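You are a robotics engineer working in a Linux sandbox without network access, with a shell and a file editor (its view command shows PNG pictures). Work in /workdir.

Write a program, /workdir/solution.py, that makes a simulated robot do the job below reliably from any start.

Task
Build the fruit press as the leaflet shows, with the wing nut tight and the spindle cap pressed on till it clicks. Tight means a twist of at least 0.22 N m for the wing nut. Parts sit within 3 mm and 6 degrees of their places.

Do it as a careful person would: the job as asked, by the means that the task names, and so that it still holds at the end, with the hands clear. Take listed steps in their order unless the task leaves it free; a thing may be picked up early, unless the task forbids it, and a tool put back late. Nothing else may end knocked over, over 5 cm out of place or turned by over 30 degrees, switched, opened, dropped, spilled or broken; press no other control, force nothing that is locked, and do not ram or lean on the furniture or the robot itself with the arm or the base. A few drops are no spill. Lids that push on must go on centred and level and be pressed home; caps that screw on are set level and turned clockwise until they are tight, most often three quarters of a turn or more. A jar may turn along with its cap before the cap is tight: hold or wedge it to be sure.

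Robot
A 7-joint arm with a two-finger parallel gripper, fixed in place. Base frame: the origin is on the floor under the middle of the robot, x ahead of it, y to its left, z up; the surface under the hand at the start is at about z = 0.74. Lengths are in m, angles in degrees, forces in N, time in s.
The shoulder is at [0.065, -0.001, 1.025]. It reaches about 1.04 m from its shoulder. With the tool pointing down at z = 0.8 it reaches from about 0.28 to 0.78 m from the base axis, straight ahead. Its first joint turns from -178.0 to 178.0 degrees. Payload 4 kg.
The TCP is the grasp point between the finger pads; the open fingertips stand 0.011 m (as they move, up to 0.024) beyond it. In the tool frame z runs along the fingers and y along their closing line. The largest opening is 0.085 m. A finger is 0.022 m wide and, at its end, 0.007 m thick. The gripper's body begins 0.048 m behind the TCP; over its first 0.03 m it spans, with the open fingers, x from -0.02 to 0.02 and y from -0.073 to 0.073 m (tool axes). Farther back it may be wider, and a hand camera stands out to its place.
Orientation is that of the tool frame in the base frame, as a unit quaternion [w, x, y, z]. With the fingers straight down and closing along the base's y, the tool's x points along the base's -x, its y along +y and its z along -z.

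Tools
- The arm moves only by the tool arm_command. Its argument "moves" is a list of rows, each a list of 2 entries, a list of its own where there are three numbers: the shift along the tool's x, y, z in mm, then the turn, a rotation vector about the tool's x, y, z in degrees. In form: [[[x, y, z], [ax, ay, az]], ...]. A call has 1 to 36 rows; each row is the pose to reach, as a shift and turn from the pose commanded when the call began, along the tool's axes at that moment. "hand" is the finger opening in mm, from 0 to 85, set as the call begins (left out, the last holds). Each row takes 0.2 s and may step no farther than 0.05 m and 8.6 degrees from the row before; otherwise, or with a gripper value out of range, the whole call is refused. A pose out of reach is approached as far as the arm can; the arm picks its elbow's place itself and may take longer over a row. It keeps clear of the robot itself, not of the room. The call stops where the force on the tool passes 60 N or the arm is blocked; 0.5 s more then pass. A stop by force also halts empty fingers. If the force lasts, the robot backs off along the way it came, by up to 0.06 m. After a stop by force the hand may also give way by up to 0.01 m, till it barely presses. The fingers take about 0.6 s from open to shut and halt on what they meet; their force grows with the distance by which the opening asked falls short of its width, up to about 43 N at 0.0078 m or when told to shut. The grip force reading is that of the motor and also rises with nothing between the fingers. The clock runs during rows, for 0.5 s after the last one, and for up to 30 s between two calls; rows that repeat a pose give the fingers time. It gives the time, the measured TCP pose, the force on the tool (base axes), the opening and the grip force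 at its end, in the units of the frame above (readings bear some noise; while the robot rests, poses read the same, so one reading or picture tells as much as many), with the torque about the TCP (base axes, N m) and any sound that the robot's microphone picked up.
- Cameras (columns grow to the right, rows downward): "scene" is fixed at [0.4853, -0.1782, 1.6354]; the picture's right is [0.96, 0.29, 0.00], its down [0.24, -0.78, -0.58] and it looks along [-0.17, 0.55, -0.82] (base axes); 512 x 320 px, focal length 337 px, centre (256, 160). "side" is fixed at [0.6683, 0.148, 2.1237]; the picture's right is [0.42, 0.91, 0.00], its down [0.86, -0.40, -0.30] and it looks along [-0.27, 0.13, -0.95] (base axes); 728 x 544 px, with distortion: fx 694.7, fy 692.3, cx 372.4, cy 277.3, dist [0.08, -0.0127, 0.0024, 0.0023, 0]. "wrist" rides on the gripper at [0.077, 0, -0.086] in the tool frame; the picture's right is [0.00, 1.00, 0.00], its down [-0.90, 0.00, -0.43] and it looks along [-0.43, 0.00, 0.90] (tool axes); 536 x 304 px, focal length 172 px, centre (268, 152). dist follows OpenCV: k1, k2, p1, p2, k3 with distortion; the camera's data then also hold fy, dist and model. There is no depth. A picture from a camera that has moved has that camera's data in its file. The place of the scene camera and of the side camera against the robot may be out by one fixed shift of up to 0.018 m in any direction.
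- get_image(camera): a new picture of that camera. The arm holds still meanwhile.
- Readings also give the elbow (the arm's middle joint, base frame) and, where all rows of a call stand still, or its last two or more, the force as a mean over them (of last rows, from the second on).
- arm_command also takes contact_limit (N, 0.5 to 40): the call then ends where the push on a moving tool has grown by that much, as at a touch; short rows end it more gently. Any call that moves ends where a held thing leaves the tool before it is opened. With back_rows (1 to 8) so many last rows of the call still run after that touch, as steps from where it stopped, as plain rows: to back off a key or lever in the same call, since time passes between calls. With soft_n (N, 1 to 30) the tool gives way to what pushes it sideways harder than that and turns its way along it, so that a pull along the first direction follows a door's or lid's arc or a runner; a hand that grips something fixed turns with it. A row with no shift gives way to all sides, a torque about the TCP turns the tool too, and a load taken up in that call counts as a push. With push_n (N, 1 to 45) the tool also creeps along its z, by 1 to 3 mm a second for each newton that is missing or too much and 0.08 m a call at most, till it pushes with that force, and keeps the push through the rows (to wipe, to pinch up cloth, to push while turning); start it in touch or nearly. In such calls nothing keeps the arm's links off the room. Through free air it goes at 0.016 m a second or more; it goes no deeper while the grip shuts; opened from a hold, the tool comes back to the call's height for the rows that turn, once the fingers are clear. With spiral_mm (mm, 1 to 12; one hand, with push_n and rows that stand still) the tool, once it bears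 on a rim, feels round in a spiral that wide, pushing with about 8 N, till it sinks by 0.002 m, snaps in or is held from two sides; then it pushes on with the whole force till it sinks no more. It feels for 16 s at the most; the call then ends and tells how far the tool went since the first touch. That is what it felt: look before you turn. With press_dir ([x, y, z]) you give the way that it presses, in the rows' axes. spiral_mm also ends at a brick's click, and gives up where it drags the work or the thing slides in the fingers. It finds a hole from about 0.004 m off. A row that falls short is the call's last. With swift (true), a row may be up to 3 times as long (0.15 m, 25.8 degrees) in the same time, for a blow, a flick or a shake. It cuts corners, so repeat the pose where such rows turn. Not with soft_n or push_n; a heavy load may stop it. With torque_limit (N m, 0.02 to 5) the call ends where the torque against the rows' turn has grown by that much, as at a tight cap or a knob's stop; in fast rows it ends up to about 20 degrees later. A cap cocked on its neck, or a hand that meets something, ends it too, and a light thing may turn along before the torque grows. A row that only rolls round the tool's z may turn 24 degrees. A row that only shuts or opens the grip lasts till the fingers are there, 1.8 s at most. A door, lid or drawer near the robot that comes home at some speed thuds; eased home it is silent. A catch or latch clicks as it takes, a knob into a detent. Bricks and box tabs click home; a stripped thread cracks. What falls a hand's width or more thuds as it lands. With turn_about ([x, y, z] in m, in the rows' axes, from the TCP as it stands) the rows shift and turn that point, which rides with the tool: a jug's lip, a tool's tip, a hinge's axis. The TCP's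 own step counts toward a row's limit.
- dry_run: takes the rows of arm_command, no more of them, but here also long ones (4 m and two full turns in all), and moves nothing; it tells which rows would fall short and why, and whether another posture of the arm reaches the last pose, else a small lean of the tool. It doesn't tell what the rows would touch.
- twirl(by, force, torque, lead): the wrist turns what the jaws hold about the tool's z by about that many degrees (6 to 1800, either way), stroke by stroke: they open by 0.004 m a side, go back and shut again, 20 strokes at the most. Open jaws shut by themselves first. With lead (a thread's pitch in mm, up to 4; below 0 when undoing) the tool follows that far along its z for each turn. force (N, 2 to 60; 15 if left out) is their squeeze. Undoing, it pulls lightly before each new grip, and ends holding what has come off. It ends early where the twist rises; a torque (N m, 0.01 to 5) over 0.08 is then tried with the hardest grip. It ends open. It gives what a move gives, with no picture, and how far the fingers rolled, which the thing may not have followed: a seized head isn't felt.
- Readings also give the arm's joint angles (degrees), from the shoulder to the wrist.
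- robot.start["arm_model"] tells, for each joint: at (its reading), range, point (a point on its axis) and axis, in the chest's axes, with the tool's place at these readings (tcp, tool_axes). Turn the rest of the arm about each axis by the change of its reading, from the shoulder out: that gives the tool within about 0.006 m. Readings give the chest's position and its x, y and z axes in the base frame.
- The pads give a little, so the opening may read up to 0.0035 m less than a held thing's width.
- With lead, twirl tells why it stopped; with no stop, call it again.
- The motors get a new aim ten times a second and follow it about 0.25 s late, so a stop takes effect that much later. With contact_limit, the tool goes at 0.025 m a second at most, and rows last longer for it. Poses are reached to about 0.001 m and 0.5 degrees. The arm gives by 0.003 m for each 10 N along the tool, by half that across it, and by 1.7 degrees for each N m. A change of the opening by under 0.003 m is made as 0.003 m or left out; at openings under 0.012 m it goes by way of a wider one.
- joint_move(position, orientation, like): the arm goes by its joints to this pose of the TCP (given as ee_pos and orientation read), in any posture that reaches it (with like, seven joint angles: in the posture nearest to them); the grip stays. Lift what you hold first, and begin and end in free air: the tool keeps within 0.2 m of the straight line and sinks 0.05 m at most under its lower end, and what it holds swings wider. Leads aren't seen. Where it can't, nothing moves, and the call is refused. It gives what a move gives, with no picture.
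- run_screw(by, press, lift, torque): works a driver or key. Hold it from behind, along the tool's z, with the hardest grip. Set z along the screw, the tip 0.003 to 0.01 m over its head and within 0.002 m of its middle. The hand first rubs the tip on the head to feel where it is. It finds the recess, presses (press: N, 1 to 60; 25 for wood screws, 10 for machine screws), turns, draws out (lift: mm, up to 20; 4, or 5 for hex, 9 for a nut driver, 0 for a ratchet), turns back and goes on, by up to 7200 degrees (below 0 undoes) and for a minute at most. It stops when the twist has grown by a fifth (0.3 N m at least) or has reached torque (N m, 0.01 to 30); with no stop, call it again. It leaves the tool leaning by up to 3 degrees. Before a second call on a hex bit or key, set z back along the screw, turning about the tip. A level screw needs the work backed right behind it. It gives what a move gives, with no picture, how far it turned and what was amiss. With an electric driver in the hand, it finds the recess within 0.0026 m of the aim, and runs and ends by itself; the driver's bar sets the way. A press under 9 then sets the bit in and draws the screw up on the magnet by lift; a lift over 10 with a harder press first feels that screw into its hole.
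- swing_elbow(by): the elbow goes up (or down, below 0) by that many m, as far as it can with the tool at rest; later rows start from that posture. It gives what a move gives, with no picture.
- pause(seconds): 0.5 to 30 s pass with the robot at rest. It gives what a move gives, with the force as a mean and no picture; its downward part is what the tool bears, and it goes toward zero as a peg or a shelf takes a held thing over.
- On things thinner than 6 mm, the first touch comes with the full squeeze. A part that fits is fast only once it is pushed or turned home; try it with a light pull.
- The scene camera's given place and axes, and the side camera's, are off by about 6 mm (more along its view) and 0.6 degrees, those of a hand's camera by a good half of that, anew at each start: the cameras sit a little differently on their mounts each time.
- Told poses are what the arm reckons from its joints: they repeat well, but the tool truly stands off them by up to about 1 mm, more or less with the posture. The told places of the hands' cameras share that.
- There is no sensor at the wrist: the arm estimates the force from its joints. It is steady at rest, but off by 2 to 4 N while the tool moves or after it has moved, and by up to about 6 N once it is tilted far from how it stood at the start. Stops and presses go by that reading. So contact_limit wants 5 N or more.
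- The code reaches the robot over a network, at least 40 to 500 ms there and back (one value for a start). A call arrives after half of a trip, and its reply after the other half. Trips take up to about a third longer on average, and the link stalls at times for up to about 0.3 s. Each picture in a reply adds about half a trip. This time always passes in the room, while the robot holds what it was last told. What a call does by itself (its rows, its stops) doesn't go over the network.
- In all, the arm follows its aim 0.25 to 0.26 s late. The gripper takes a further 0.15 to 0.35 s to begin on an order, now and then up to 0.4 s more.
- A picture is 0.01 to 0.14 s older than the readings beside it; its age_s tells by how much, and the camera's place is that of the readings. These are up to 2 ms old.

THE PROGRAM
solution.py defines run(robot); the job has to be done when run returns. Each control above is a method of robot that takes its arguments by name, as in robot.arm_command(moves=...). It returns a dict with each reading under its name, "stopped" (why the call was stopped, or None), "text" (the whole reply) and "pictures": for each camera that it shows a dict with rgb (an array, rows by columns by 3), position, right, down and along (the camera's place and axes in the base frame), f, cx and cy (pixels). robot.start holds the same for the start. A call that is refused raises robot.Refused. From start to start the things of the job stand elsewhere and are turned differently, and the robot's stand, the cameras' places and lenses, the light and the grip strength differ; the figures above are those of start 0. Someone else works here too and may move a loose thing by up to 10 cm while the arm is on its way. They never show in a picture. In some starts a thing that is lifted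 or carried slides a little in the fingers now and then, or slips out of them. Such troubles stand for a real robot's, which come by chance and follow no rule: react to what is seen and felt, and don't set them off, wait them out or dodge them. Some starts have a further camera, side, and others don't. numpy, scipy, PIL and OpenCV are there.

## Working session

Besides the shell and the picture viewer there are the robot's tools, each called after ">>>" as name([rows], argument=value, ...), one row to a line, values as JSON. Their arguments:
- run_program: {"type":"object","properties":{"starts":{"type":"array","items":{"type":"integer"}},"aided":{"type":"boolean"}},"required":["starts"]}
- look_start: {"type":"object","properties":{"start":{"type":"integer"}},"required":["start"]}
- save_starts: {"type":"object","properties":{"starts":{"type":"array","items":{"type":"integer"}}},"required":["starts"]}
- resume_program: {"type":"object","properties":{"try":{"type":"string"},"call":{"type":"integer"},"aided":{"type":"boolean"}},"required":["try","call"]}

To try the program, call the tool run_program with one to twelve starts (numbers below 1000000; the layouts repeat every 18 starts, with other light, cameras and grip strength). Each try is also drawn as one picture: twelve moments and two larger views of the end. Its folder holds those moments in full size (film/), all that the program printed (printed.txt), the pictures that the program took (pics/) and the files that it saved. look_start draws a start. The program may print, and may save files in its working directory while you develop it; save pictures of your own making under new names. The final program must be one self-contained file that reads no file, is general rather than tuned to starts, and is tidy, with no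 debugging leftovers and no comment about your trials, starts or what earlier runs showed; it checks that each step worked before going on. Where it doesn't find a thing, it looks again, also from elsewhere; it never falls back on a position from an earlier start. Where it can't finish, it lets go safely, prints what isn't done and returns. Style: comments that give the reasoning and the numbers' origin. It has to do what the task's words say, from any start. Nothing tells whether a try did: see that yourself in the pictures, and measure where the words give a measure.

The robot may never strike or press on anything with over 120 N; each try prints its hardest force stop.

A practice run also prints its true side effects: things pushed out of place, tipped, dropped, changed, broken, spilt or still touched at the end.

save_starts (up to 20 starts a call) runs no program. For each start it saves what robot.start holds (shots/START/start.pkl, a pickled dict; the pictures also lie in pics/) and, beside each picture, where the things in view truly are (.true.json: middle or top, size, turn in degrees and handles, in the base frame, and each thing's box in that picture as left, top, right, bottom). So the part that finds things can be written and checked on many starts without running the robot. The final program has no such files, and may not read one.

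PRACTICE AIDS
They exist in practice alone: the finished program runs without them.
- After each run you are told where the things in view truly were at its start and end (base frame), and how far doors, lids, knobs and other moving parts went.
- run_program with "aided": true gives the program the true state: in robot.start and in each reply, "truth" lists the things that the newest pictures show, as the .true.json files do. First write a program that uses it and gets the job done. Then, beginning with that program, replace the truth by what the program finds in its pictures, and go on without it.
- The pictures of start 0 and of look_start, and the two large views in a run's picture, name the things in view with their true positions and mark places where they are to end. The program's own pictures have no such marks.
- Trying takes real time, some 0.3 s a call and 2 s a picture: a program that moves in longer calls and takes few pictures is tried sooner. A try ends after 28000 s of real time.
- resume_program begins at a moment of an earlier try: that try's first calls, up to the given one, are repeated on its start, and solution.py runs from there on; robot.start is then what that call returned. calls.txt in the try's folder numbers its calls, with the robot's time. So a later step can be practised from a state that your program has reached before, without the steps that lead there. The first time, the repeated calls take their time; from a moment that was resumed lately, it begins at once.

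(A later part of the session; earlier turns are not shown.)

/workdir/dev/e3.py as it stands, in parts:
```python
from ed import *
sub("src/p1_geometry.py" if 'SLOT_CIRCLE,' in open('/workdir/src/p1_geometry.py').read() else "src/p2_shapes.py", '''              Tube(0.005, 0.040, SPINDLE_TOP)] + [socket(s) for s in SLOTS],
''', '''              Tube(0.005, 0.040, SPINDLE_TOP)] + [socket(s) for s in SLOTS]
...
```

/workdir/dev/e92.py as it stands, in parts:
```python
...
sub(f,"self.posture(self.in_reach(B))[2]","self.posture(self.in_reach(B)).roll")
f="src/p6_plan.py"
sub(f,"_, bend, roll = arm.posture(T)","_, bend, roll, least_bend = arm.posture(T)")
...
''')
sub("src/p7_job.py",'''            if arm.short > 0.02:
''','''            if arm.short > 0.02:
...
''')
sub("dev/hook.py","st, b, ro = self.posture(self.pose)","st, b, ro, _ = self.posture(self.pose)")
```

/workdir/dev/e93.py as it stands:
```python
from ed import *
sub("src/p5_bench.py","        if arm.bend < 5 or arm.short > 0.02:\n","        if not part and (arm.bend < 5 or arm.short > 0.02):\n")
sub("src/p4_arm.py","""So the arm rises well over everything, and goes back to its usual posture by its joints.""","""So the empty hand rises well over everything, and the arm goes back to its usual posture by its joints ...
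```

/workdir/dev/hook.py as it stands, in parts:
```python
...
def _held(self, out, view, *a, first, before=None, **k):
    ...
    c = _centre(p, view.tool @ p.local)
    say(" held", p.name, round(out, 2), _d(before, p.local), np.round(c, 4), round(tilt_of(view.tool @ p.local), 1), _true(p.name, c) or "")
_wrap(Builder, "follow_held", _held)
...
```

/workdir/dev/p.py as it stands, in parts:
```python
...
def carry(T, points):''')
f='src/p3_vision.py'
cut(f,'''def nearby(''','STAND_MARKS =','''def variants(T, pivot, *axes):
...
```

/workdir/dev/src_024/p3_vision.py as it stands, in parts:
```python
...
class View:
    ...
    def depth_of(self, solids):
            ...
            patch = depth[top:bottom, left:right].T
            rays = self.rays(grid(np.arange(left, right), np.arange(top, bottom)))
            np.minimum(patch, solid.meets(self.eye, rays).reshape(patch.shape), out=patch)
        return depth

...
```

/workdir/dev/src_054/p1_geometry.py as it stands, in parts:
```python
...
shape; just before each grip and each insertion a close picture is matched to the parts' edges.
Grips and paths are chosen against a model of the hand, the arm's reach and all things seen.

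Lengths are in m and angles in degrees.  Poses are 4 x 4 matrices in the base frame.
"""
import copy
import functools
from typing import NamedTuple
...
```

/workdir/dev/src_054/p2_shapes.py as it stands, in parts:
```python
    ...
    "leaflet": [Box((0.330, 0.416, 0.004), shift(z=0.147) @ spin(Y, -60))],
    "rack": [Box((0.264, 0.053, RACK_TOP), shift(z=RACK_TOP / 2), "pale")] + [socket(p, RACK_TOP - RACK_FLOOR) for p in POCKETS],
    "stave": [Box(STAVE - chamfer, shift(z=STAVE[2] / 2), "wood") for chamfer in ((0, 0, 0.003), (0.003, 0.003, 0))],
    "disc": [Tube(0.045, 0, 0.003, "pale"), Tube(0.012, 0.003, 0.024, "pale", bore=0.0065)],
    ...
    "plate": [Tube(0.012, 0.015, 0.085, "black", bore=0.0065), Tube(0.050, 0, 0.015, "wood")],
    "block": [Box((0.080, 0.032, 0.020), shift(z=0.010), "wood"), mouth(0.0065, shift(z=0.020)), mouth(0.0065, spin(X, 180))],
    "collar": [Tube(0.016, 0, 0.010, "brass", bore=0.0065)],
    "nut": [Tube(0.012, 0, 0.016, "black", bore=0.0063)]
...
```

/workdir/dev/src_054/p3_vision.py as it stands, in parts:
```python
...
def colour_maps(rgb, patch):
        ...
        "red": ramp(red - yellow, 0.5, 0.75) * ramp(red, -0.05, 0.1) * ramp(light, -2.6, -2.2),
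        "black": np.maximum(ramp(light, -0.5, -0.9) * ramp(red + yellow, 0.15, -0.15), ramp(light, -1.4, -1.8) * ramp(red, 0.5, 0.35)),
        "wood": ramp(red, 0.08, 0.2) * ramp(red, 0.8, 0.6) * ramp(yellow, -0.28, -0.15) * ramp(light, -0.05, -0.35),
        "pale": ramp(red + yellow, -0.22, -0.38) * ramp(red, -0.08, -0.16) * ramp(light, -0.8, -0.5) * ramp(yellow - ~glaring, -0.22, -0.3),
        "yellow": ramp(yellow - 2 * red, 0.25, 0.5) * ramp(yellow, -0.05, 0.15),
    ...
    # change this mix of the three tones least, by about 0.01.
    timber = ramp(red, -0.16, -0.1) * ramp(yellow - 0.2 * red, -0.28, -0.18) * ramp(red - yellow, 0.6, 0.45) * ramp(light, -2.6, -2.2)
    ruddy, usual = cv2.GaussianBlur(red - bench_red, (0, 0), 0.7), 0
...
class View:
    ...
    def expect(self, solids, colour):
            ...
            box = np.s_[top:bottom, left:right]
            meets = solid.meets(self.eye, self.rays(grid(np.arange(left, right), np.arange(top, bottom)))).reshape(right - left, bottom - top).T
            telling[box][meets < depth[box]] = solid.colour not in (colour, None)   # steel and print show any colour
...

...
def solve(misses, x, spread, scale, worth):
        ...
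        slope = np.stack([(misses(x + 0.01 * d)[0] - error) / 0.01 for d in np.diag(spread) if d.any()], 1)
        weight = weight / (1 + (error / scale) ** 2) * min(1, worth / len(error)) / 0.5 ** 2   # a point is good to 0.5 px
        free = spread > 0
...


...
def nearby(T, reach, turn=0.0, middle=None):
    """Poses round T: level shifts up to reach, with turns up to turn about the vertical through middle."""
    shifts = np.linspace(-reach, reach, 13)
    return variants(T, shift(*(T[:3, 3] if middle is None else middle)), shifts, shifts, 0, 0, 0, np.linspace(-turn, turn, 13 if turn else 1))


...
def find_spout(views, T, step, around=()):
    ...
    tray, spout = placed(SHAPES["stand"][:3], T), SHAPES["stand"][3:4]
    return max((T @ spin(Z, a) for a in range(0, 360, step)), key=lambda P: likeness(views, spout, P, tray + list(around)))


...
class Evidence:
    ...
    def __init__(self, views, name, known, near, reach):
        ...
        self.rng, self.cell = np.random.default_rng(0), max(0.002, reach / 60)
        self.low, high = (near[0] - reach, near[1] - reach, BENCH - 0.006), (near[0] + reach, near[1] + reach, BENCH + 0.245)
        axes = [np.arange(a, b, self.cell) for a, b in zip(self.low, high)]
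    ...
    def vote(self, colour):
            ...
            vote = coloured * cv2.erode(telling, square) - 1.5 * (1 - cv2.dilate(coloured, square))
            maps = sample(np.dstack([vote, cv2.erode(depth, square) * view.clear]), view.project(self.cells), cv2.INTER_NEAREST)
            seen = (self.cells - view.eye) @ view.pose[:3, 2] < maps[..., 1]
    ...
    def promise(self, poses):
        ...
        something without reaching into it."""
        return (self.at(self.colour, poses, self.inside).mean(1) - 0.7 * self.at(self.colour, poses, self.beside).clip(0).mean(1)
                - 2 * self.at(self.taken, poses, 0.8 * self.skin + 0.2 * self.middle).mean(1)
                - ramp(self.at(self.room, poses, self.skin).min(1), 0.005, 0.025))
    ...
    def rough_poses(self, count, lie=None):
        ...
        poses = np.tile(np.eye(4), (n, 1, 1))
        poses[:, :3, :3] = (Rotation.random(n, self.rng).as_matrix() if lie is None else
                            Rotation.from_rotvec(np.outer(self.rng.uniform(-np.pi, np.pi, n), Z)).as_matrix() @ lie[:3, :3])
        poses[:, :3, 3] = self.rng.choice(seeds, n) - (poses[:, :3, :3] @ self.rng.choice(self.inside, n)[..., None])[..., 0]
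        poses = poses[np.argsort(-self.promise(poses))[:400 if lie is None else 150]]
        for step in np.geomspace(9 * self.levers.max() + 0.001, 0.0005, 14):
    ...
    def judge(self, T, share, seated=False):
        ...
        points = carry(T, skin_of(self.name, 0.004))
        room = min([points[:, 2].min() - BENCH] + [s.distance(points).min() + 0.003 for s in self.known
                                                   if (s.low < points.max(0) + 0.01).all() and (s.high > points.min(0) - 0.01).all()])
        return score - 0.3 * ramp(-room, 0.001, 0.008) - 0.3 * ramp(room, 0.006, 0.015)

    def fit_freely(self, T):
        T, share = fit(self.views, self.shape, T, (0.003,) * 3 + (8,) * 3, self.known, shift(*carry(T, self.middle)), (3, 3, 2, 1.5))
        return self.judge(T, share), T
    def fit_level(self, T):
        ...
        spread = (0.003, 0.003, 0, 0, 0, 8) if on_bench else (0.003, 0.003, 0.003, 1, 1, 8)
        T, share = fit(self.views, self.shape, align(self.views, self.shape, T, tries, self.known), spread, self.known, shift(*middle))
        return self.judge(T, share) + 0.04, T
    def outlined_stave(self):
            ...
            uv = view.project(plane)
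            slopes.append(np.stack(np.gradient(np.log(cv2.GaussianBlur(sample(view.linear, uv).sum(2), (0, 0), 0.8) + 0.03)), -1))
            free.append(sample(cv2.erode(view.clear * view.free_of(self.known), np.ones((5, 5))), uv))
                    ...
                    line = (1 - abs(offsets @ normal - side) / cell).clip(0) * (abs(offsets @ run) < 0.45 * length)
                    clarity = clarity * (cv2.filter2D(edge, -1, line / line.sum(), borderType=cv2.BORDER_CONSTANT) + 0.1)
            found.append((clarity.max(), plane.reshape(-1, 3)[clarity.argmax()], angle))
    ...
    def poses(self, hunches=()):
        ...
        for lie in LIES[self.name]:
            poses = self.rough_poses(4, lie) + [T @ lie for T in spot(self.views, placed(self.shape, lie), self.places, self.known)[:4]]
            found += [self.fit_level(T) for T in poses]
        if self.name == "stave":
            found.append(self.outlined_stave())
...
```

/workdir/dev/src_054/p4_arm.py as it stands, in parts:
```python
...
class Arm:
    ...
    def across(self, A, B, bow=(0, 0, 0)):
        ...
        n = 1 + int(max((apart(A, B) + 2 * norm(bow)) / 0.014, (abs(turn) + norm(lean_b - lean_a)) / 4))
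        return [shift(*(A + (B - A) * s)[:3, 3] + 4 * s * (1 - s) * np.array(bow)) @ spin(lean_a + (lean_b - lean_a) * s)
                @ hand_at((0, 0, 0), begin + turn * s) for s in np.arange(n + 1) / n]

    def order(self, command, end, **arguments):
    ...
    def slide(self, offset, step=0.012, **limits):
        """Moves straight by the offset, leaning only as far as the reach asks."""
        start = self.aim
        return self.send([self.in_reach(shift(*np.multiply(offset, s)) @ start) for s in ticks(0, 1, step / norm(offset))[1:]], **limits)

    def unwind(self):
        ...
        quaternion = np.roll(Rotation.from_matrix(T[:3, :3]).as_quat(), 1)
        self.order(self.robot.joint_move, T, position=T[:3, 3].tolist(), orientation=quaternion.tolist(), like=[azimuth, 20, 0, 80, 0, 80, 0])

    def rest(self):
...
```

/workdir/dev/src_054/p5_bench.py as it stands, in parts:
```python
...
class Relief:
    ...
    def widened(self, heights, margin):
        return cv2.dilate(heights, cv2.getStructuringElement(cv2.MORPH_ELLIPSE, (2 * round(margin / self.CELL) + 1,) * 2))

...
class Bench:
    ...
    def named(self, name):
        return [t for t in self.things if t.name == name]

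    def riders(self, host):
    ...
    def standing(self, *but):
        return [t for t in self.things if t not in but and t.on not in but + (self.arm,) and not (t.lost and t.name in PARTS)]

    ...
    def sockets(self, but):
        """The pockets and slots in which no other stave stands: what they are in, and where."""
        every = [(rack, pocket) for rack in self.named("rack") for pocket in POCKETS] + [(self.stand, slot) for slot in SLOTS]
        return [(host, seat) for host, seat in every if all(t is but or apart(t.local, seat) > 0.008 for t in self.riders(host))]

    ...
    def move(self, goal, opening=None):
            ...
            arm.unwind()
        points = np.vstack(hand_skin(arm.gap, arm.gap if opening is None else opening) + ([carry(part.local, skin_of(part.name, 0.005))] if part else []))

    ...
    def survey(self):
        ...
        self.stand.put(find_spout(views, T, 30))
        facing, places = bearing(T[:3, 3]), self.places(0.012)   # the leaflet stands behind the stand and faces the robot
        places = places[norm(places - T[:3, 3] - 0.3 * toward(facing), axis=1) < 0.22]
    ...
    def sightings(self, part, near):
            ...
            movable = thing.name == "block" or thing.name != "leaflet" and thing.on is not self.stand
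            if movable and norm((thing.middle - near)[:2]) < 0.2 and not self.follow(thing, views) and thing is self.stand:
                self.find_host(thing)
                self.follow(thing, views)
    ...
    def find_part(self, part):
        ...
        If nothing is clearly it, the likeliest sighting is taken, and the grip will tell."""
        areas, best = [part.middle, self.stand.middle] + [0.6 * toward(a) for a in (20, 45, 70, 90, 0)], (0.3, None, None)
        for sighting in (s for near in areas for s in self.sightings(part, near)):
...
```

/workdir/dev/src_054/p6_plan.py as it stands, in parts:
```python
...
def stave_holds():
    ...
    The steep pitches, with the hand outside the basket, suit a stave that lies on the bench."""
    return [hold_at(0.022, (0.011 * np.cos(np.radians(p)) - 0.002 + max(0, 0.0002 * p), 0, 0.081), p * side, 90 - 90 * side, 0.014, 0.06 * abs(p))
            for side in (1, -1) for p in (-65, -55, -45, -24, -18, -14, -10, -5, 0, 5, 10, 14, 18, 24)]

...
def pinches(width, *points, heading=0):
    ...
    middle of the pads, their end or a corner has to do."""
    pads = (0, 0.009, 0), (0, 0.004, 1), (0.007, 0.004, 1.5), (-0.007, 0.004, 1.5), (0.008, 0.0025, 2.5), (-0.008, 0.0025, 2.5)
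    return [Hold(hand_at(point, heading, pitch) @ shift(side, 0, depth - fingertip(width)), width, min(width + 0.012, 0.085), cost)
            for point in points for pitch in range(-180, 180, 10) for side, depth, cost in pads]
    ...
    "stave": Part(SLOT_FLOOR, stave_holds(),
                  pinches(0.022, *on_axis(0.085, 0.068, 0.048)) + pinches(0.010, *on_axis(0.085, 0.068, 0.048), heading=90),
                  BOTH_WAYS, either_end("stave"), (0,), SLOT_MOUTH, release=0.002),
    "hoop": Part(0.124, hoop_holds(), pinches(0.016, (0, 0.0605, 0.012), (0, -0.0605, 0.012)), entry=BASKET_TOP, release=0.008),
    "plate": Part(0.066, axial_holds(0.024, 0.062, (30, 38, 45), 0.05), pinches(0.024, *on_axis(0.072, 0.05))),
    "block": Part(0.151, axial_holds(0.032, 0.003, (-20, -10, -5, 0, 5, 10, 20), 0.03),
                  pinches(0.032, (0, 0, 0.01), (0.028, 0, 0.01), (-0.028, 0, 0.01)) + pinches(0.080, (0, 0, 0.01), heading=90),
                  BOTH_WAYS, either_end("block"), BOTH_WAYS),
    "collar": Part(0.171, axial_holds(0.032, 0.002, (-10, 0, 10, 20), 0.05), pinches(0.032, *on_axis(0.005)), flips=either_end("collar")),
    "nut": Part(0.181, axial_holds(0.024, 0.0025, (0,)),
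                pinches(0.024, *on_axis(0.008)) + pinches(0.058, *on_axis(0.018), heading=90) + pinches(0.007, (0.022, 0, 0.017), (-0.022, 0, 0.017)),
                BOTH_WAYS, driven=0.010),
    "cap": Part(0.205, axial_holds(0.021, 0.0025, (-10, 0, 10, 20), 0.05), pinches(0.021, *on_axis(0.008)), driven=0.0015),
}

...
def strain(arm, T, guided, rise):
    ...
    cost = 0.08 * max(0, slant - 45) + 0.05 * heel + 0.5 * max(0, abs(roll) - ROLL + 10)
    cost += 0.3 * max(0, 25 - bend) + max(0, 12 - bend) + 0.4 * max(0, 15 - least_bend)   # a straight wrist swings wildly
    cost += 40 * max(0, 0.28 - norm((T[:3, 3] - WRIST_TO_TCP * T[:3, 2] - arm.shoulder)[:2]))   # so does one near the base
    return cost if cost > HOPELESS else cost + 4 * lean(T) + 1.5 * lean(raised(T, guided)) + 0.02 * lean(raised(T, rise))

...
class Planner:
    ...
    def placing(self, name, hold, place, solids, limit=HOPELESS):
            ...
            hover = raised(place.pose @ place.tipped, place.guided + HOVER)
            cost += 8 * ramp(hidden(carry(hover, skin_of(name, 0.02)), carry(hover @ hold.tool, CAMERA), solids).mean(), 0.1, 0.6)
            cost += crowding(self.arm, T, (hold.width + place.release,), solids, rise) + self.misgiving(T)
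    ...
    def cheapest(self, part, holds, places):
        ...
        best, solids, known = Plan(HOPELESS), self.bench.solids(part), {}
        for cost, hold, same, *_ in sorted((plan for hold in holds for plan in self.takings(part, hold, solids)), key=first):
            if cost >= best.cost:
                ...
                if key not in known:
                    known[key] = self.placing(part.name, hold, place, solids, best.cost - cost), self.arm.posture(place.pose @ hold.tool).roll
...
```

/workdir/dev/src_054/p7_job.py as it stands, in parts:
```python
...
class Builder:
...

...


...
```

```bash
cd /workdir/dev; cp ../solution.py /tmp/before.py; cat > e94.py <<'E'
from ed import *
f="src/p1_geometry.py"
sub(f,'''Grips and paths are chosen against a model of the hand, the arm's reach and all things seen.
''','''Grips and paths are chosen against a model of the hand, the arm's reach and all things seen.
Each part is looked at again once it is in the press.  One that has been moved or has fallen is
searched for, stood up again if need be, and fitted afresh.
''')
f="src/p2_shapes.py"
sub(f,'''"pale")] + [socket(p, RACK_TOP''','''"pale")]
    + [socket(p, RACK_TOP''')
sub(f,'''"wood"), mouth(0.0065, shift(z=0.020))''','''"wood"),
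              mouth(0.0065, shift(z=0.020))''')
f="src/p3_vision.py"
sub(f,'''0.15, -0.15), ramp(light, -1.4''','''0.15, -0.15),
                            ramp(light, -1.4''')
sub(f,'''        "pale": ramp(red + yellow, -0.22, -0.38) * ramp(red, -0.08, -0.16) * ramp(light, -0.8, -0.5) * ramp(yellow - ~glaring, -0.22, -0.3),''',
'''        "pale": (ramp(red + yellow, -0.22, -0.38) * ramp(red, -0.08, -0.16) * ramp(light, -0.8, -0.5)
                 * ramp(yellow - ~glaring, -0.22, -0.3)),''')
sub(f,'''    timber = ramp(red, -0.16, -0.1) * ramp(yellow - 0.2 * red, -0.28, -0.18) * ramp(red - yellow, 0.6, 0.45) * ramp(light, -2.6, -2.2)''',
'''    timber = (ramp(red, -0.16, -0.1) * ramp(yellow - 0.2 * red, -0.28, -0.18) * ramp(red - yellow, 0.6, 0.45)
              * ramp(light, -2.6, -2.2))''')
sub(f,'''            meets = solid.meets(self.eye, self.rays(grid(np.arange(left, right), np.arange(top, bottom)))).reshape(''',
'''            rays = self.rays(grid(np.arange(left, right), np.arange(top, bottom)))
            meets = solid.meets(self.eye, rays).reshape(''')
sub(f,'''        weight = weight / (1 + (error / scale) ** 2) * min(1, worth / len(error)) / 0.5 ** 2   # a point is good to 0.5 px''',
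'''        # A point is good to 0.5 px.
        weight = weight / (1 + (error / scale) ** 2) * min(1, worth / len(error)) / 0.5 ** 2''')
sub(f,'''    shifts = np.linspace(-reach, reach, 13)
    return variants(T, shift(*(T[:3, 3] if middle is None else middle)), shifts, shifts, 0, 0, 0, np.linspace(-turn, turn, 13 if turn else 1))''',
'''    shifts, turns = np.linspace(-reach, reach, 13), np.linspace(-turn, turn, 13 if turn else 1)
    return variants(T, shift(*(T[:3, 3] if middle is None else middle)), shifts, shifts, 0, 0, 0, turns)''')
sub(f,'''range(0, 360, step)), key=lambda''','''range(0, 360, step)),
               key=lambda''')
sub(f,'''        self.low, high = (near[0] - reach, near[1] - reach, BENCH - 0.006), (near[0] + reach, near[1] + reach, BENCH + 0.245)''',
'''        self.low = near[0] - reach, near[1] - reach, BENCH - 0.006
        high = near[0] + reach, near[1] + reach, BENCH + 0.245   # a little over the spindle''')
sub(f,'''            maps = sample(np.dstack([vote, cv2.erode(depth, square) * view.clear]), view.project(self.cells), cv2.INTER_NEAREST)''',
'''            maps = np.dstack([vote, cv2.erode(depth, square) * view.clear])
            maps = sample(maps, view.project(self.cells), cv2.INTER_NEAREST)''')
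sub(f,'''self.inside).mean(1) - 0.7 * self.at(''','''self.inside).mean(1)
                - 0.7 * self.at(''')
sub(f,'''        poses[:, :3, :3] = (Rotation.random(n, self.rng).as_matrix() if lie is None else
                            Rotation.from_rotvec(np.outer(self.rng.uniform(-np.pi, np.pi, n), Z)).as_matrix() @ lie[:3, :3])
        poses[:, :3, 3] = self.rng.choice(seeds, n) - (poses[:, :3, :3] @ self.rng.choice(self.inside, n)[..., None])[..., 0]
''','''        if lie is None:
            turns = Rotation.random(n, self.rng).as_matrix()
        else:
            turns = Rotation.from_rotvec(np.outer(self.rng.uniform(-np.pi, np.pi, n), Z)).as_matrix() @ lie[:3, :3]
        poses[:, :3, :3] = turns
        poses[:, :3, 3] = self.rng.choice(seeds, n) - (turns @ self.rng.choice(self.inside, n)[..., None])[..., 0]
''')
sub(f,'''        room = min([points[:, 2].min() - BENCH] + [s.distance(points).min() + 0.003 for s in self.known
                                                   if (s.low < points.max(0) + 0.01).all() and (s.high > points.min(0) - 0.01).all()])
''','''        near = [s for s in self.known if (s.low < points.max(0) + 0.01).all() and (s.high > points.min(0) - 0.01).all()]
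        room = min([points[:, 2].min() - BENCH] + [s.distance(points).min() + 0.003 for s in near])
''')
sub(f,'''        T, share = fit(self.views, self.shape, T, (0.003,) * 3 + (8,) * 3, self.known, shift(*carry(T, self.middle)), (3, 3, 2, 1.5))''',
'''        pivot = shift(*carry(T, self.middle))
        T, share = fit(self.views, self.shape, T, (0.003,) * 3 + (8,) * 3, self.known, pivot, (3, 3, 2, 1.5))''')
sub(f,'''        T, share = fit(self.views, self.shape, align(self.views, self.shape, T, tries, self.known), spread, self.known, shift(*middle))''',
'''        T = align(self.views, self.shape, T, tries, self.known)
        T, share = fit(self.views, self.shape, T, spread, self.known, shift(*middle))''')
sub(f,'''            slopes.append(np.stack(np.gradient(np.log(cv2.GaussianBlur(sample(view.linear, uv).sum(2), (0, 0), 0.8) + 0.03)), -1))''',
'''            light = cv2.GaussianBlur(sample(view.linear, uv).sum(2), (0, 0), 0.8)
            slopes.append(np.stack(np.gradient(np.log(light + 0.03)), -1))''')
sub(f,'''                    clarity = clarity * (cv2.filter2D(edge, -1, line / line.sum(), borderType=cv2.BORDER_CONSTANT) + 0.1)''',
'''                    on_line = cv2.filter2D(edge, -1, line / line.sum(), borderType=cv2.BORDER_CONSTANT)
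                    clarity = clarity * (on_line + 0.1)''')
sub(f,'''            poses = self.rough_poses(4, lie) + [T @ lie for T in spot(self.views, placed(self.shape, lie), self.places, self.known)[:4]]
            found += [self.fit_level(T) for T in poses]
''','''            spots = spot(self.views, placed(self.shape, lie), self.places, self.known)
            found += [self.fit_level(T) for T in self.rough_poses(4, lie) + [T @ lie for T in spots[:4]]]
''')
f="src/p4_arm.py"
sub(f,'''np.array(bow)) @ spin(lean_a + (lean_b - lean_a) * s)
                @ hand_at((0, 0, 0), begin + turn * s) for s in''','''np.array(bow))
                @ spin(lean_a + (lean_b - lean_a) * s) @ hand_at((0, 0, 0), begin + turn * s)
                for s in''')
sub(f,'''        start = self.aim
        return self.send([self.in_reach(shift(*np.multiply(offset, s)) @ start) for s in ticks(0, 1, step / norm(offset))[1:]], **limits)''',
'''        shifts = np.outer(ticks(0, 1, step / norm(offset))[1:], offset)
        return self.send([self.in_reach(shift(*s) @ self.aim) for s in shifts], **limits)''')
sub(f,'''orientation=quaternion.tolist(), like=[azimuth, 20, 0, 80, 0, 80, 0])''','''orientation=quaternion.tolist(),
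                   like=[azimuth, 20, 0, 80, 0, 80, 0])   # about as the arm stands at rest''')
f="src/p5_bench.py"
sub(f,'''        return cv2.dilate(heights, cv2.getStructuringElement(cv2.MORPH_ELLIPSE, (2 * round(margin / self.CELL) + 1,) * 2))''',
'''        size = 2 * round(margin / self.CELL) + 1
        return cv2.dilate(heights, cv2.getStructuringElement(cv2.MORPH_ELLIPSE, (size, size)))''')
sub(f,'''for t in self.things if t not in but and t.on not in''','''for t in self.things
                if t not in but and t.on not in''')
sub(f,'''        every = [(rack, pocket) for rack in self.named("rack") for pocket in POCKETS] + [(self.stand, slot) for slot in SLOTS]
        return [(host, seat) for host, seat in every if all(''','''        pockets = [(rack, pocket) for rack in self.named("rack") for pocket in POCKETS]
        return [(host, seat) for host, seat in pockets + [(self.stand, slot) for slot in SLOTS]
                if all(''')
sub(f,'''        points = np.vstack(hand_skin(arm.gap, arm.gap if opening is None else opening) + ([carry(part.local, skin_of(part.name, 0.005))] if part else []))''',
'''        load = [carry(part.local, skin_of(part.name, 0.005))] if part else []
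        points = np.vstack(hand_skin(arm.gap, arm.gap if opening is None else opening) + load)''')
sub(f,'''        facing, places = bearing(T[:3, 3]), self.places(0.012)   # the leaflet stands behind the stand and faces the robot''',
'''        # The leaflet stands behind the stand and faces the robot.
        facing, places = bearing(T[:3, 3]), self.places(0.012)''')
sub(f,'''            if movable and norm((thing.middle - near)[:2]) < 0.2 and not self.follow(thing, views) and thing is self.stand:
''','''            gone = movable and norm((thing.middle - near)[:2]) < 0.2 and not self.follow(thing, views)
            if gone and thing is self.stand:   # the hand must know where the spindle is
''')
sub(f,'''        areas, best = [part.middle, self.stand.middle] + [0.6 * toward(a) for a in (20, 45, 70, 90, 0)], (0.3, None, None)''',
'''        areas = [part.middle, self.stand.middle] + [0.6 * toward(a) for a in (20, 45, 70, 90, 0)]
        best = 0.3, None, None''')
f="src/p6_plan.py"
sub(f,'''    return [hold_at(0.022, (0.011 * np.cos(np.radians(p)) - 0.002 + max(0, 0.0002 * p), 0, 0.081), p * side, 90 - 90 * side, 0.014, 0.06 * abs(p))''',
'''    return [hold_at(0.022, (0.011 * np.cos(np.radians(p)) - 0.002 + max(0, 0.0002 * p), 0, 0.081),
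                    p * side, 90 - 90 * side, wider=0.014, cost=0.06 * abs(p))''')
sub(f,'''    pads = (0, 0.009, 0), (0, 0.004, 1), (0.007, 0.004, 1.5), (-0.007, 0.004, 1.5), (0.008, 0.0025, 2.5), (-0.008, 0.0025, 2.5)
    return [Hold(hand_at(point, heading, pitch) @ shift(side, 0, depth - fingertip(width)), width, min(width + 0.012, 0.085), cost)''',
'''    pads = [(0, 0.009, 0), (0, 0.004, 1),
            (0.007, 0.004, 1.5), (-0.007, 0.004, 1.5), (0.008, 0.0025, 2.5), (-0.008, 0.0025, 2.5)]
    opening = min(width + 0.012, 0.085)
    return [Hold(hand_at(point, heading, pitch) @ shift(side, 0, depth - fingertip(width)), width, opening, cost)''')
sub(f,'''0.048)) + pinches(0.010,''','''0.048))
                  + pinches(0.010,''')
sub(f,'''(0, -0.0605, 0.012)), entry=''','''(0, -0.0605, 0.012)),
                 entry=''')
sub(f,'''(-0.028, 0, 0.01)) + pinches(0.080''','''(-0.028, 0, 0.01))
                  + pinches(0.080''')
sub(f,'''*on_axis(0.005)), flips=''','''*on_axis(0.005)),
                   flips=''')
sub(f,'''heading=90) + pinches(0.007,''','''heading=90)
                + pinches(0.007,''')
sub(f,'''*on_axis(0.008)), driven=0.0015''','''*on_axis(0.008)),
                driven=0.0015''')
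sub(f,'''    cost += 0.3 * max(0, 25 - bend) + max(0, 12 - bend) + 0.4 * max(0, 15 - least_bend)   # a straight wrist swings wildly
    cost += 40 * max(0, 0.28 - norm((T[:3, 3] - WRIST_TO_TCP * T[:3, 2] - arm.shoulder)[:2]))   # so does one near the base
    return cost if cost > HOPELESS else cost + 4 * lean(T) + 1.5 * lean(raised(T, guided)) + 0.02 * lean(raised(T, rise))''',
'''    # A straight wrist swings wildly, and so does one near the base.
    cost += 0.3 * max(0, 25 - bend) + max(0, 12 - bend) + 0.4 * max(0, 15 - least_bend)
    cost += 40 * max(0, 0.28 - norm((T[:3, 3] - WRIST_TO_TCP * T[:3, 2] - arm.shoulder)[:2]))
    if cost > HOPELESS:
        return cost
    return cost + 4 * lean(T) + 1.5 * lean(raised(T, guided)) + 0.02 * lean(raised(T, rise))''')
sub(f,'''            cost += 8 * ramp(hidden(carry(hover, skin_of(name, 0.02)), carry(hover @ hold.tool, CAMERA), solids).mean(), 0.1, 0.6)''',
'''            unseen = hidden(carry(hover, skin_of(name, 0.02)), carry(hover @ hold.tool, CAMERA), solids)
            cost += 8 * ramp(unseen.mean(), 0.1, 0.6)''')
sub(f,'''        for cost, hold, same, *_ in sorted((plan for hold in holds for plan in self.takings(part, hold, solids)), key=first):''',
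'''        takings = [plan for hold in holds for plan in self.takings(part, hold, solids)]
        for cost, hold, same, *_ in sorted(takings, key=first):''')
sub(f,'''known[key] = self.placing(part.name, hold, place, solids, best.cost - cost), self.arm.posture(place.pose @ hold.tool).roll''',
'''known[key] = (self.placing(part.name, hold, place, solids, best.cost - cost),
                                  self.arm.posture(place.pose @ hold.tool).roll)''')
sub(f,'''        return [Place(self.bench.stand, raised(seat, kind.driven) @ spin(Z, a), kind.entry - kind.low - kind.driven, kind.release)''',
'''        guided = kind.entry - kind.low - kind.driven
        return [Place(self.bench.stand, raised(seat, kind.driven) @ spin(Z, a), guided, kind.release)''')
sub(f,'''        spots = np.array([radius * toward(a) + BENCH * Z for radius in ticks(0.42, 0.62, 0.02) for a in range(0, 100, 3)])''',
'''        spots = np.array([r * toward(a) + BENCH * Z for r in ticks(0.42, 0.62, 0.02) for a in range(0, 100, 3)])''')
sub(f,'''for a in PARTS[name].turns if a == 0''','''for a in PARTS[name].turns
                if a == 0''')
sub(f,'''                more = quarters * (10.5 + part.attempts) + (self.stooping(name, seat, solids) if quarters == 1 else 3 * quarters)''',
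'''                more = quarters * (10.5 + part.attempts)
                more += self.stooping(name, seat, solids) if quarters == 1 else 3 * quarters''')
sub(f,'''            if self.passes(part, [s * offset + 0.003 * Z for s in ticks(0, 1, 0.125)] + [offset + z * Z for z in ticks(0.003, 0.06, 0.006)]):''',
'''            out = [s * offset + 0.003 * Z for s in ticks(0, 1, 0.125)]
            if self.passes(part, out + [offset + z * Z for z in ticks(0.003, 0.06, 0.006)]):''')
sub(f,'''                tip = np.r_[(middle + aside * side + behind * way)[:2], BENCH + 0.003 + 0.011 * np.sin(np.radians(abs(pitch)))]''',
'''                height = BENCH + 0.003 + 0.011 * np.sin(np.radians(abs(pitch)))
                tip = np.r_[(middle + aside * side + behind * way)[:2], height]''')
f="src/p7_job.py"
sub(f,'''        T, share = refit([view], part.shape, part.pose, tries, (0.0004, 0.0004, 0.001, 0.3, 1.5, 0.3), self.bench.solids(), pads)''',
'''        spread = 0.0004, 0.0004, 0.001, 0.3, 1.5, 0.3
        T, share = refit([view], part.shape, part.pose, tries, spread, self.bench.solids(), pads)''')
sub(f,'''            start, before = arm.aim, heading_and_lean(arm.pose)[0]
            stopped = arm.send([start @ spin(Z, a) @ shift(z=THREAD * max(a, 0) / 360) for a in ticks(0, angle, step)[1:]], **limits)''',
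'''            before = heading_and_lean(arm.pose)[0]
            rows = [arm.aim @ spin(Z, a) @ shift(z=THREAD * max(a, 0) / 360) for a in ticks(0, angle, step)[1:]]
            stopped = arm.send(rows, **limits)''')
sub(f,'''            buried = inside and (plan.taking > 1.5 * AWKWARD or self.bench.has_plate() and local[:, 2].max() < BASKET_TOP)''',
'''            under_rim = self.bench.has_plate() and local[:, 2].max() < BASKET_TOP
            buried = inside and (under_rim or plan.taking > 1.5 * AWKWARD)''')
E
python3 e94.py; cd ..; ./mk.sh; awk 'length>120 {print FILENAME":"FNR": "$0}' src/*.py; grep -n "follow_held" src/*.py
```

```text
2180 solution.py
src/p7_job.py:94:    def follow_held(self, view):
src/p7_job.py:125:                self.follow_held(view)
```

```bash
cd /workdir/dev; cat > e95.py <<'E'
from ed import *
f="src/p7_job.py"
sub(f,'''        T, share = refit([view], part.shape, part.pose, tries, spread, self.bench.solids(), pads)
        part.put(T, on=self.arm)
        return share
''','''        T, _ = refit([view], part.shape, part.pose, tries, spread, self.bench.solids(), pads)
        part.put(T, on=self.arm)
''')
cut(f,'''    def leave(self):''',None,'''    def leave(self):
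        """Puts down what is still held, and takes the hand clear."""
        arm, part = self.arm, self.bench.held
        if part:
            try:
                self.put_aside(part)
            except Stuck:   # then it is set down on whatever is under it
                with contextlib.suppress(Stuck):
                    arm.slide(-0.3 * Z, contact_limit=TOUCH)
        with contextlib.suppress(Stuck):
            arm.set_fingers(arm.gap + 0.012)
            arm.slide(0.08 * Z)


def run(robot):
    builder = Builder(robot)
    try:
        builder.build()
        print("The fruit press is built.")
    except Stuck as trouble:
        done = {part.name for part, _ in builder.jobs} - {part.name for part, _ in builder.undone()}
        print(f"Stopped, as {trouble}.  Not fitted:", ", ".join(name for name in PARTS if name not in done))
    finally:
        builder.leave()
''')
sub("src/p1_geometry.py","import copy\n","import contextlib\nimport copy\n")
sub("dev/hook.py",'p.name, round(out, 2), _d(before','p.name, _S["share"], _d(before')
E
python3 e95.py; cd ..; ./mk.sh; python3 - <<'E'
import ast,difflib
a=ast.unparse(ast.parse(open('/tmp/before.py').read())).split('\n'); b=ast.unparse(ast.parse(open('solution.py').read())).split('\n')
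print('\n'.join(l[:200] for l in difflib.unified_diff(a,b,lineterm='',n=0) if not l.startswith('@@')))
E
```

```text
2182 solution.py
--- 
+++ 
+Each part is looked at again once it is in the press.  One that has been moved or has fallen is
+searched for, stood up again if need be, and fitted afresh.
+import contextlib
-            meets = solid.meets(self.eye, self.rays(grid(np.arange(left, right), np.arange(top, bottom)))).reshape(right - left, bottom - top).T
+            rays = self.rays(grid(np.arange(left, right), np.arange(top, bottom)))
+            meets = solid.meets(self.eye, rays).reshape(right - left, bottom - top).T
-    shifts = np.linspace(-reach, reach, 13)
-    return variants(T, shift(*(T[:3, 3] if middle is None else middle)), shifts, shifts, 0, 0, 0, np.linspace(-turn, turn, 13 if turn else 1))
+    shifts, turns = (np.linspace(-reach, reach, 13), np.linspace(-turn, turn, 13 if turn else 1))
+    return variants(T, shift(*(T[:3, 3] if middle is None else middle)), shifts, shifts, 0, 0, 0, turns)
-        self.low, high = ((near[0] - reach, near[1] - reach, BENCH - 0.006), (near[0] + reach, near[1] + reach, BENCH + 0.245))
+        self.low = (near[0] - reach, near[1] - reach, BENCH - 0.006)
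+        high = (near[0] + reach, near[1] + reach, BENCH + 0.245)
-            maps = sample(np.dstack([vote, cv2.erode(depth, square) * view.clear]), view.project(self.cells), cv2.INTER_NEAREST)
+            maps = np.dstack([vote, cv2.erode(depth, square) * view.clear])
+            maps = sample(maps, view.project(self.cells), cv2.INTER_NEAREST)
-        poses[:, :3, :3] = Rotation.random(n, self.rng).as_matrix() if lie is None else Rotation.from_rotvec(np.outer(self.rng.uniform(-np.pi, np.pi, n), Z)).as_matrix() @ lie[:3, :3]
-        poses[:, :3, 3] = self.rng.choice(seeds, n) - (poses[:, :3, :3] @ self.rng.choice(self.inside, n)[..., None])[..., 0]
+        if lie is None:
+            turns = Rotation.random(n, self.rng).as_matrix()
+        else:
+            turns = Rotation.from_rotvec(np.outer(self.rng.uniform(-np.pi, np.pi, n), Z)).as_matrix() @ lie[:3, :3]
+        poses[:, :3, :3] = turns
+        poses[:, :3, 3] = self.rng.choice(seeds, n) - (turns @ self.rng.choice(self.inside, n)[..., None])[..., 0]
-        room = min([points[:, 2].min() - BENCH] + [s.distance(points).min() + 0.003 for s in self.known if (s.low < points.max(0) + 0.01).all() and (s.high > points.min(0) - 0.01).all()])
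+        near = [s for s in self.known if (s.low < points.max(0) + 0.01).all() and (s.high > points.min(0) - 0.01).all()]
+        room = min([points[:, 2].min() - BENCH] + [s.distance(points).min() + 0.003 for s in near])
-        T, share = fit(self.views, self.shape, T, (0.003,) * 3 + (8,) * 3, self.known, shift(*carry(T, self.middle)), (3, 3, 2, 1.5))
+        pivot = shift(*carry(T, self.middle))
+        T, share = fit(self.views, self.shape, T, (0.003,) * 3 + (8,) * 3, self.known, pivot, (3, 3, 2, 1.5))
-        T, share = fit(self.views, self.shape, align(self.views, self.shape, T, tries, self.known), spread, self.known, shift(*middle))
+        T = align(self.views, self.shape, T, tries, self.known)
+        T, share = fit(self.views, self.shape, T, spread, self.known, shift(*middle))
-            slopes.append(np.stack(np.gradient(np.log(cv2.GaussianBlur(sample(view.linear, uv).sum(2), (0, 0), 0.8) + 0.03)), -1))
+            light = cv2.GaussianBlur(sample(view.linear, uv).sum(2), (0, 0), 0.8)
+            slopes.append(np.stack(np.gradient(np.log(light + 0.03)), -1))
-                    clarity = clarity * (cv2.filter2D(edge, -1, line / line.sum(), borderType=cv2.BORDER_CONSTANT) + 0.1)
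+                    on_line = cv2.filter2D(edge, -1, line / line.sum(), borderType=cv2.BORDER_CONSTANT)
+                    clarity = clarity * (on_line + 0.1)
-            poses = self.rough_poses(4, lie) + [T @ lie for T in spot(self.views, placed(self.shape, lie), self.places, self.known)[:4]]
-            found += [self.fit_level(T) for T in poses]
+            spots = spot(self.views, placed(self.shape, lie), self.places, self.known)
+            found += [self.fit_level(T) for T in self.rough_poses(4, lie) + [T @ lie for T in spots[:4]]]
-        start = self.aim
-        return self.send([self.in_reach(shift(*np.multiply(offset, s)) @ start) for s in ticks(0, 1, step / norm(offset))[1:]], **limits)
+        shifts = np.outer(ticks(0, 1, step / norm(offset))[1:], offset)
+        return self.send([self.in_reach(shift(*s) @ self.aim) for s in shifts], **limits)
-        return cv2.dilate(heights, cv2.getStructuringElement(cv2.MORPH_ELLIPSE, (2 * round(margin / self.CELL) + 1,) * 2))
+        size = 2 * round(margin / self.CELL) + 1
+        return cv2.dilate(heights, cv2.getStructuringElement(cv2.MORPH_ELLIPSE, (size, size)))
-        every = [(rack, pocket) for rack in self.named('rack') for pocket in POCKETS] + [(self.stand, slot) for slot in SLOTS]
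-        return [(host, seat) for host, seat in every if all((t is but or apart(t.local, seat) > 0.008 for t in self.riders(host)))]
+        pockets = [(rack, pocket) for rack in self.named('rack') for pocket in POCKETS]
+        return [(host, seat) for host, seat in pockets + [(self.stand, slot) for slot in SLOTS] if all((t is but or apart(t.local, seat) > 0.008 for t in self.riders(host)))]
-        points = np.vstack(hand_skin(arm.gap, arm.gap if opening is None else opening) + ([carry(part.local, skin_of(part.name, 0.005))] if part else []))
+        load = [carry(part.local, skin_of(part.name, 0.005))] if part else []
+        points = np.vstack(hand_skin(arm.gap, arm.gap if opening is None else opening) + load)
-            if movable and norm((thing.middle - near)[:2]) < 0.2 and (not self.follow(thing, views)) and (thing is self.stand):
+            gone = movable and norm((thing.middle - near)[:2]) < 0.2 and (not self.follow(thing, views))
+            if gone and thing is self.stand:
-        areas, best = ([part.middle, self.stand.middle] + [0.6 * toward(a) for a in (20, 45, 70, 90, 0)], (0.3, None, None))
+        areas = [part.middle, self.stand.middle] + [0.6 * toward(a) for a in (20, 45, 70, 90, 0)]
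+        best = (0.3, None, None)
-    return [hold_at(0.022, (0.011 * np.cos(np.radians(p)) - 0.002 + max(0, 0.0002 * p), 0, 0.081), p * side, 90 - 90 * side, 0.014, 0.06 * abs(p)) for side in (1, -1) for p in (-65, -55, -45, -24, -1
+    return [hold_at(0.022, (0.011 * np.cos(np.radians(p)) - 0.002 + max(0, 0.0002 * p), 0, 0.081), p * side, 90 - 90 * side, wider=0.014, cost=0.06 * abs(p)) for side in (1, -1) for p in (-65, -55, -
-    pads = ((0, 0.009, 0), (0, 0.004, 1), (0.007, 0.004, 1.5), (-0.007, 0.004, 1.5), (0.008, 0.0025, 2.5), (-0.008, 0.0025, 2.5))
-    return [Hold(hand_at(point, heading, pitch) @ shift(side, 0, depth - fingertip(width)), width, min(width + 0.012, 0.085), cost) for point in points for pitch in range(-180, 180, 10) for side, dep
+    pads = [(0, 0.009, 0), (0, 0.004, 1), (0.007, 0.004, 1.5), (-0.007, 0.004, 1.5), (0.008, 0.0025, 2.5), (-0.008, 0.0025, 2.5)]
+    opening = min(width + 0.012, 0.085)
+    return [Hold(hand_at(point, heading, pitch) @ shift(side, 0, depth - fingertip(width)), width, opening, cost) for point in points for pitch in range(-180, 180, 10) for side, depth, cost in pads]
-    return cost if cost > HOPELESS else cost + 4 * lean(T) + 1.5 * lean(raised(T, guided)) + 0.02 * lean(raised(T, rise))
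+    if cost > HOPELESS:
+        return cost
+    return cost + 4 * lean(T) + 1.5 * lean(raised(T, guided)) + 0.02 * lean(raised(T, rise))
-            cost += 8 * ramp(hidden(carry(hover, skin_of(name, 0.02)), carry(hover @ hold.tool, CAMERA), solids).mean(), 0.1, 0.6)
+            unseen = hidden(carry(hover, skin_of(name, 0.02)), carry(hover @ hold.tool, CAMERA), solids)
+            cost += 8 * ramp(unseen.mean(), 0.1, 0.6)
-        for cost, hold, same, *_ in sorted((plan for hold in holds for plan in self.takings(part, hold, solids)), key=first):
+        takings = [plan for hold in holds for plan in self.takings(part, hold, solids)]
+        for cost, hold, same, *_ in sorted(takings, key=first):
-        return [Place(self.bench.stand, raised(seat, kind.driven) @ spin(Z, a), kind.entry - kind.low - kind.driven, kind.release) for a in kind.seated]
+        guided = kind.entry - kind.low - kind.driven
+        return [Place(self.bench.stand, raised(seat, kind.driven) @ spin(Z, a), guided, kind.release) for a in kind.seated]
-        spots = np.array([radius * toward(a) + BENCH * Z for radius in ticks(0.42, 0.62, 0.02) for a in range(0, 100, 3)])
+        spots = np.array([r * toward(a) + BENCH * Z for r in ticks(0.42, 0.62, 0.02) for a in range(0, 100, 3)])
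-                more = quarters * (10.5 + part.attempts) + (self.stooping(name, seat, solids) if quarters == 1 else 3 * quarters)
+                more = quarters * (10.5 + part.attempts)
+                more += self.stooping(name, seat, solids) if quarters == 1 else 3 * quarters
-            if self.passes(part, [s * offset + 0.003 * Z for s in ticks(0, 1, 0.125)] + [offset + z * Z for z in ticks(0.003, 0.06, 0.006)]):
+            out = [s * offset + 0.003 * Z for s in ticks(0, 1, 0.125)]
+            if self.passes(part, out + [offset + z * Z for z in ticks(0.003, 0.06, 0.006)]):
-                tip = np.r_[(middle + aside * side + behind * way)[:2], BENCH + 0.003 + 0.011 * np.sin(np.radians(abs(pitch)))]
+                height = BENCH + 0.003 + 0.011 * np.sin(np.radians(abs(pitch)))
+                tip = np.r_[(middle + aside * side + behind * way)[:2], height]
-        T, share = refit([view], part.shape, part.pose, tries, (0.0004, 0.0004, 0.001, 0.3, 1.5, 0.3), self.bench.solids(), pads)
+        spread = (0.0004, 0.0004, 0.001, 0.3, 1.5, 0.3)
+        T, _ = refit([view], part.shape, part.pose, tries, spread, self.bench.solids(), pads)
-        return share
-            start, before = (arm.aim, heading_and_lean(arm.pose)[0])
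-            stopped = arm.send([start @ spin(Z, a) @ shift(z=THREAD * max(a, 0) / 360) for a in ticks(0, angle, step)[1:]], **limits)
+            before = heading_and_lean(arm.pose)[0]
+            rows = [arm.aim @ spin(Z, a) @ shift(z=THREAD * max(a, 0) / 360) for a in ticks(0, angle, step)[1:]]
+            stopped = arm.send(rows, **limits)
-            buried = inside and (plan.taking > 1.5 * AWKWARD or (self.bench.has_plate() and local[:, 2].max() < BASKET_TOP))
+            under_rim = self.bench.has_plate() and local[:, 2].max() < BASKET_TOP
+            buried = inside and (under_rim or plan.taking > 1.5 * AWKWARD)
-                arm.holding = 0.0
-                arm.slide(-0.3 * Z, contact_limit=TOUCH)
-        arm.set_fingers(arm.gap + 0.012)
-        arm.slide(0.08 * Z)
+                with contextlib.suppress(Stuck):
+                    arm.slide(-0.3 * Z, contact_limit=TOUCH)
+        with contextlib.suppress(Stuck):
+            arm.set_fingers(arm.gap + 0.012)
+            arm.slide(0.08 * Z)
-    builder.leave()
+    finally:
+        builder.leave()
```

```bash
cd /workdir; cp -r src dev/src_055; grep -c "say(" solution.py; md5sum solution.py
```

```text
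0
6ee9e7f3a566ed217aae3aa7558f635c  solution.py
```

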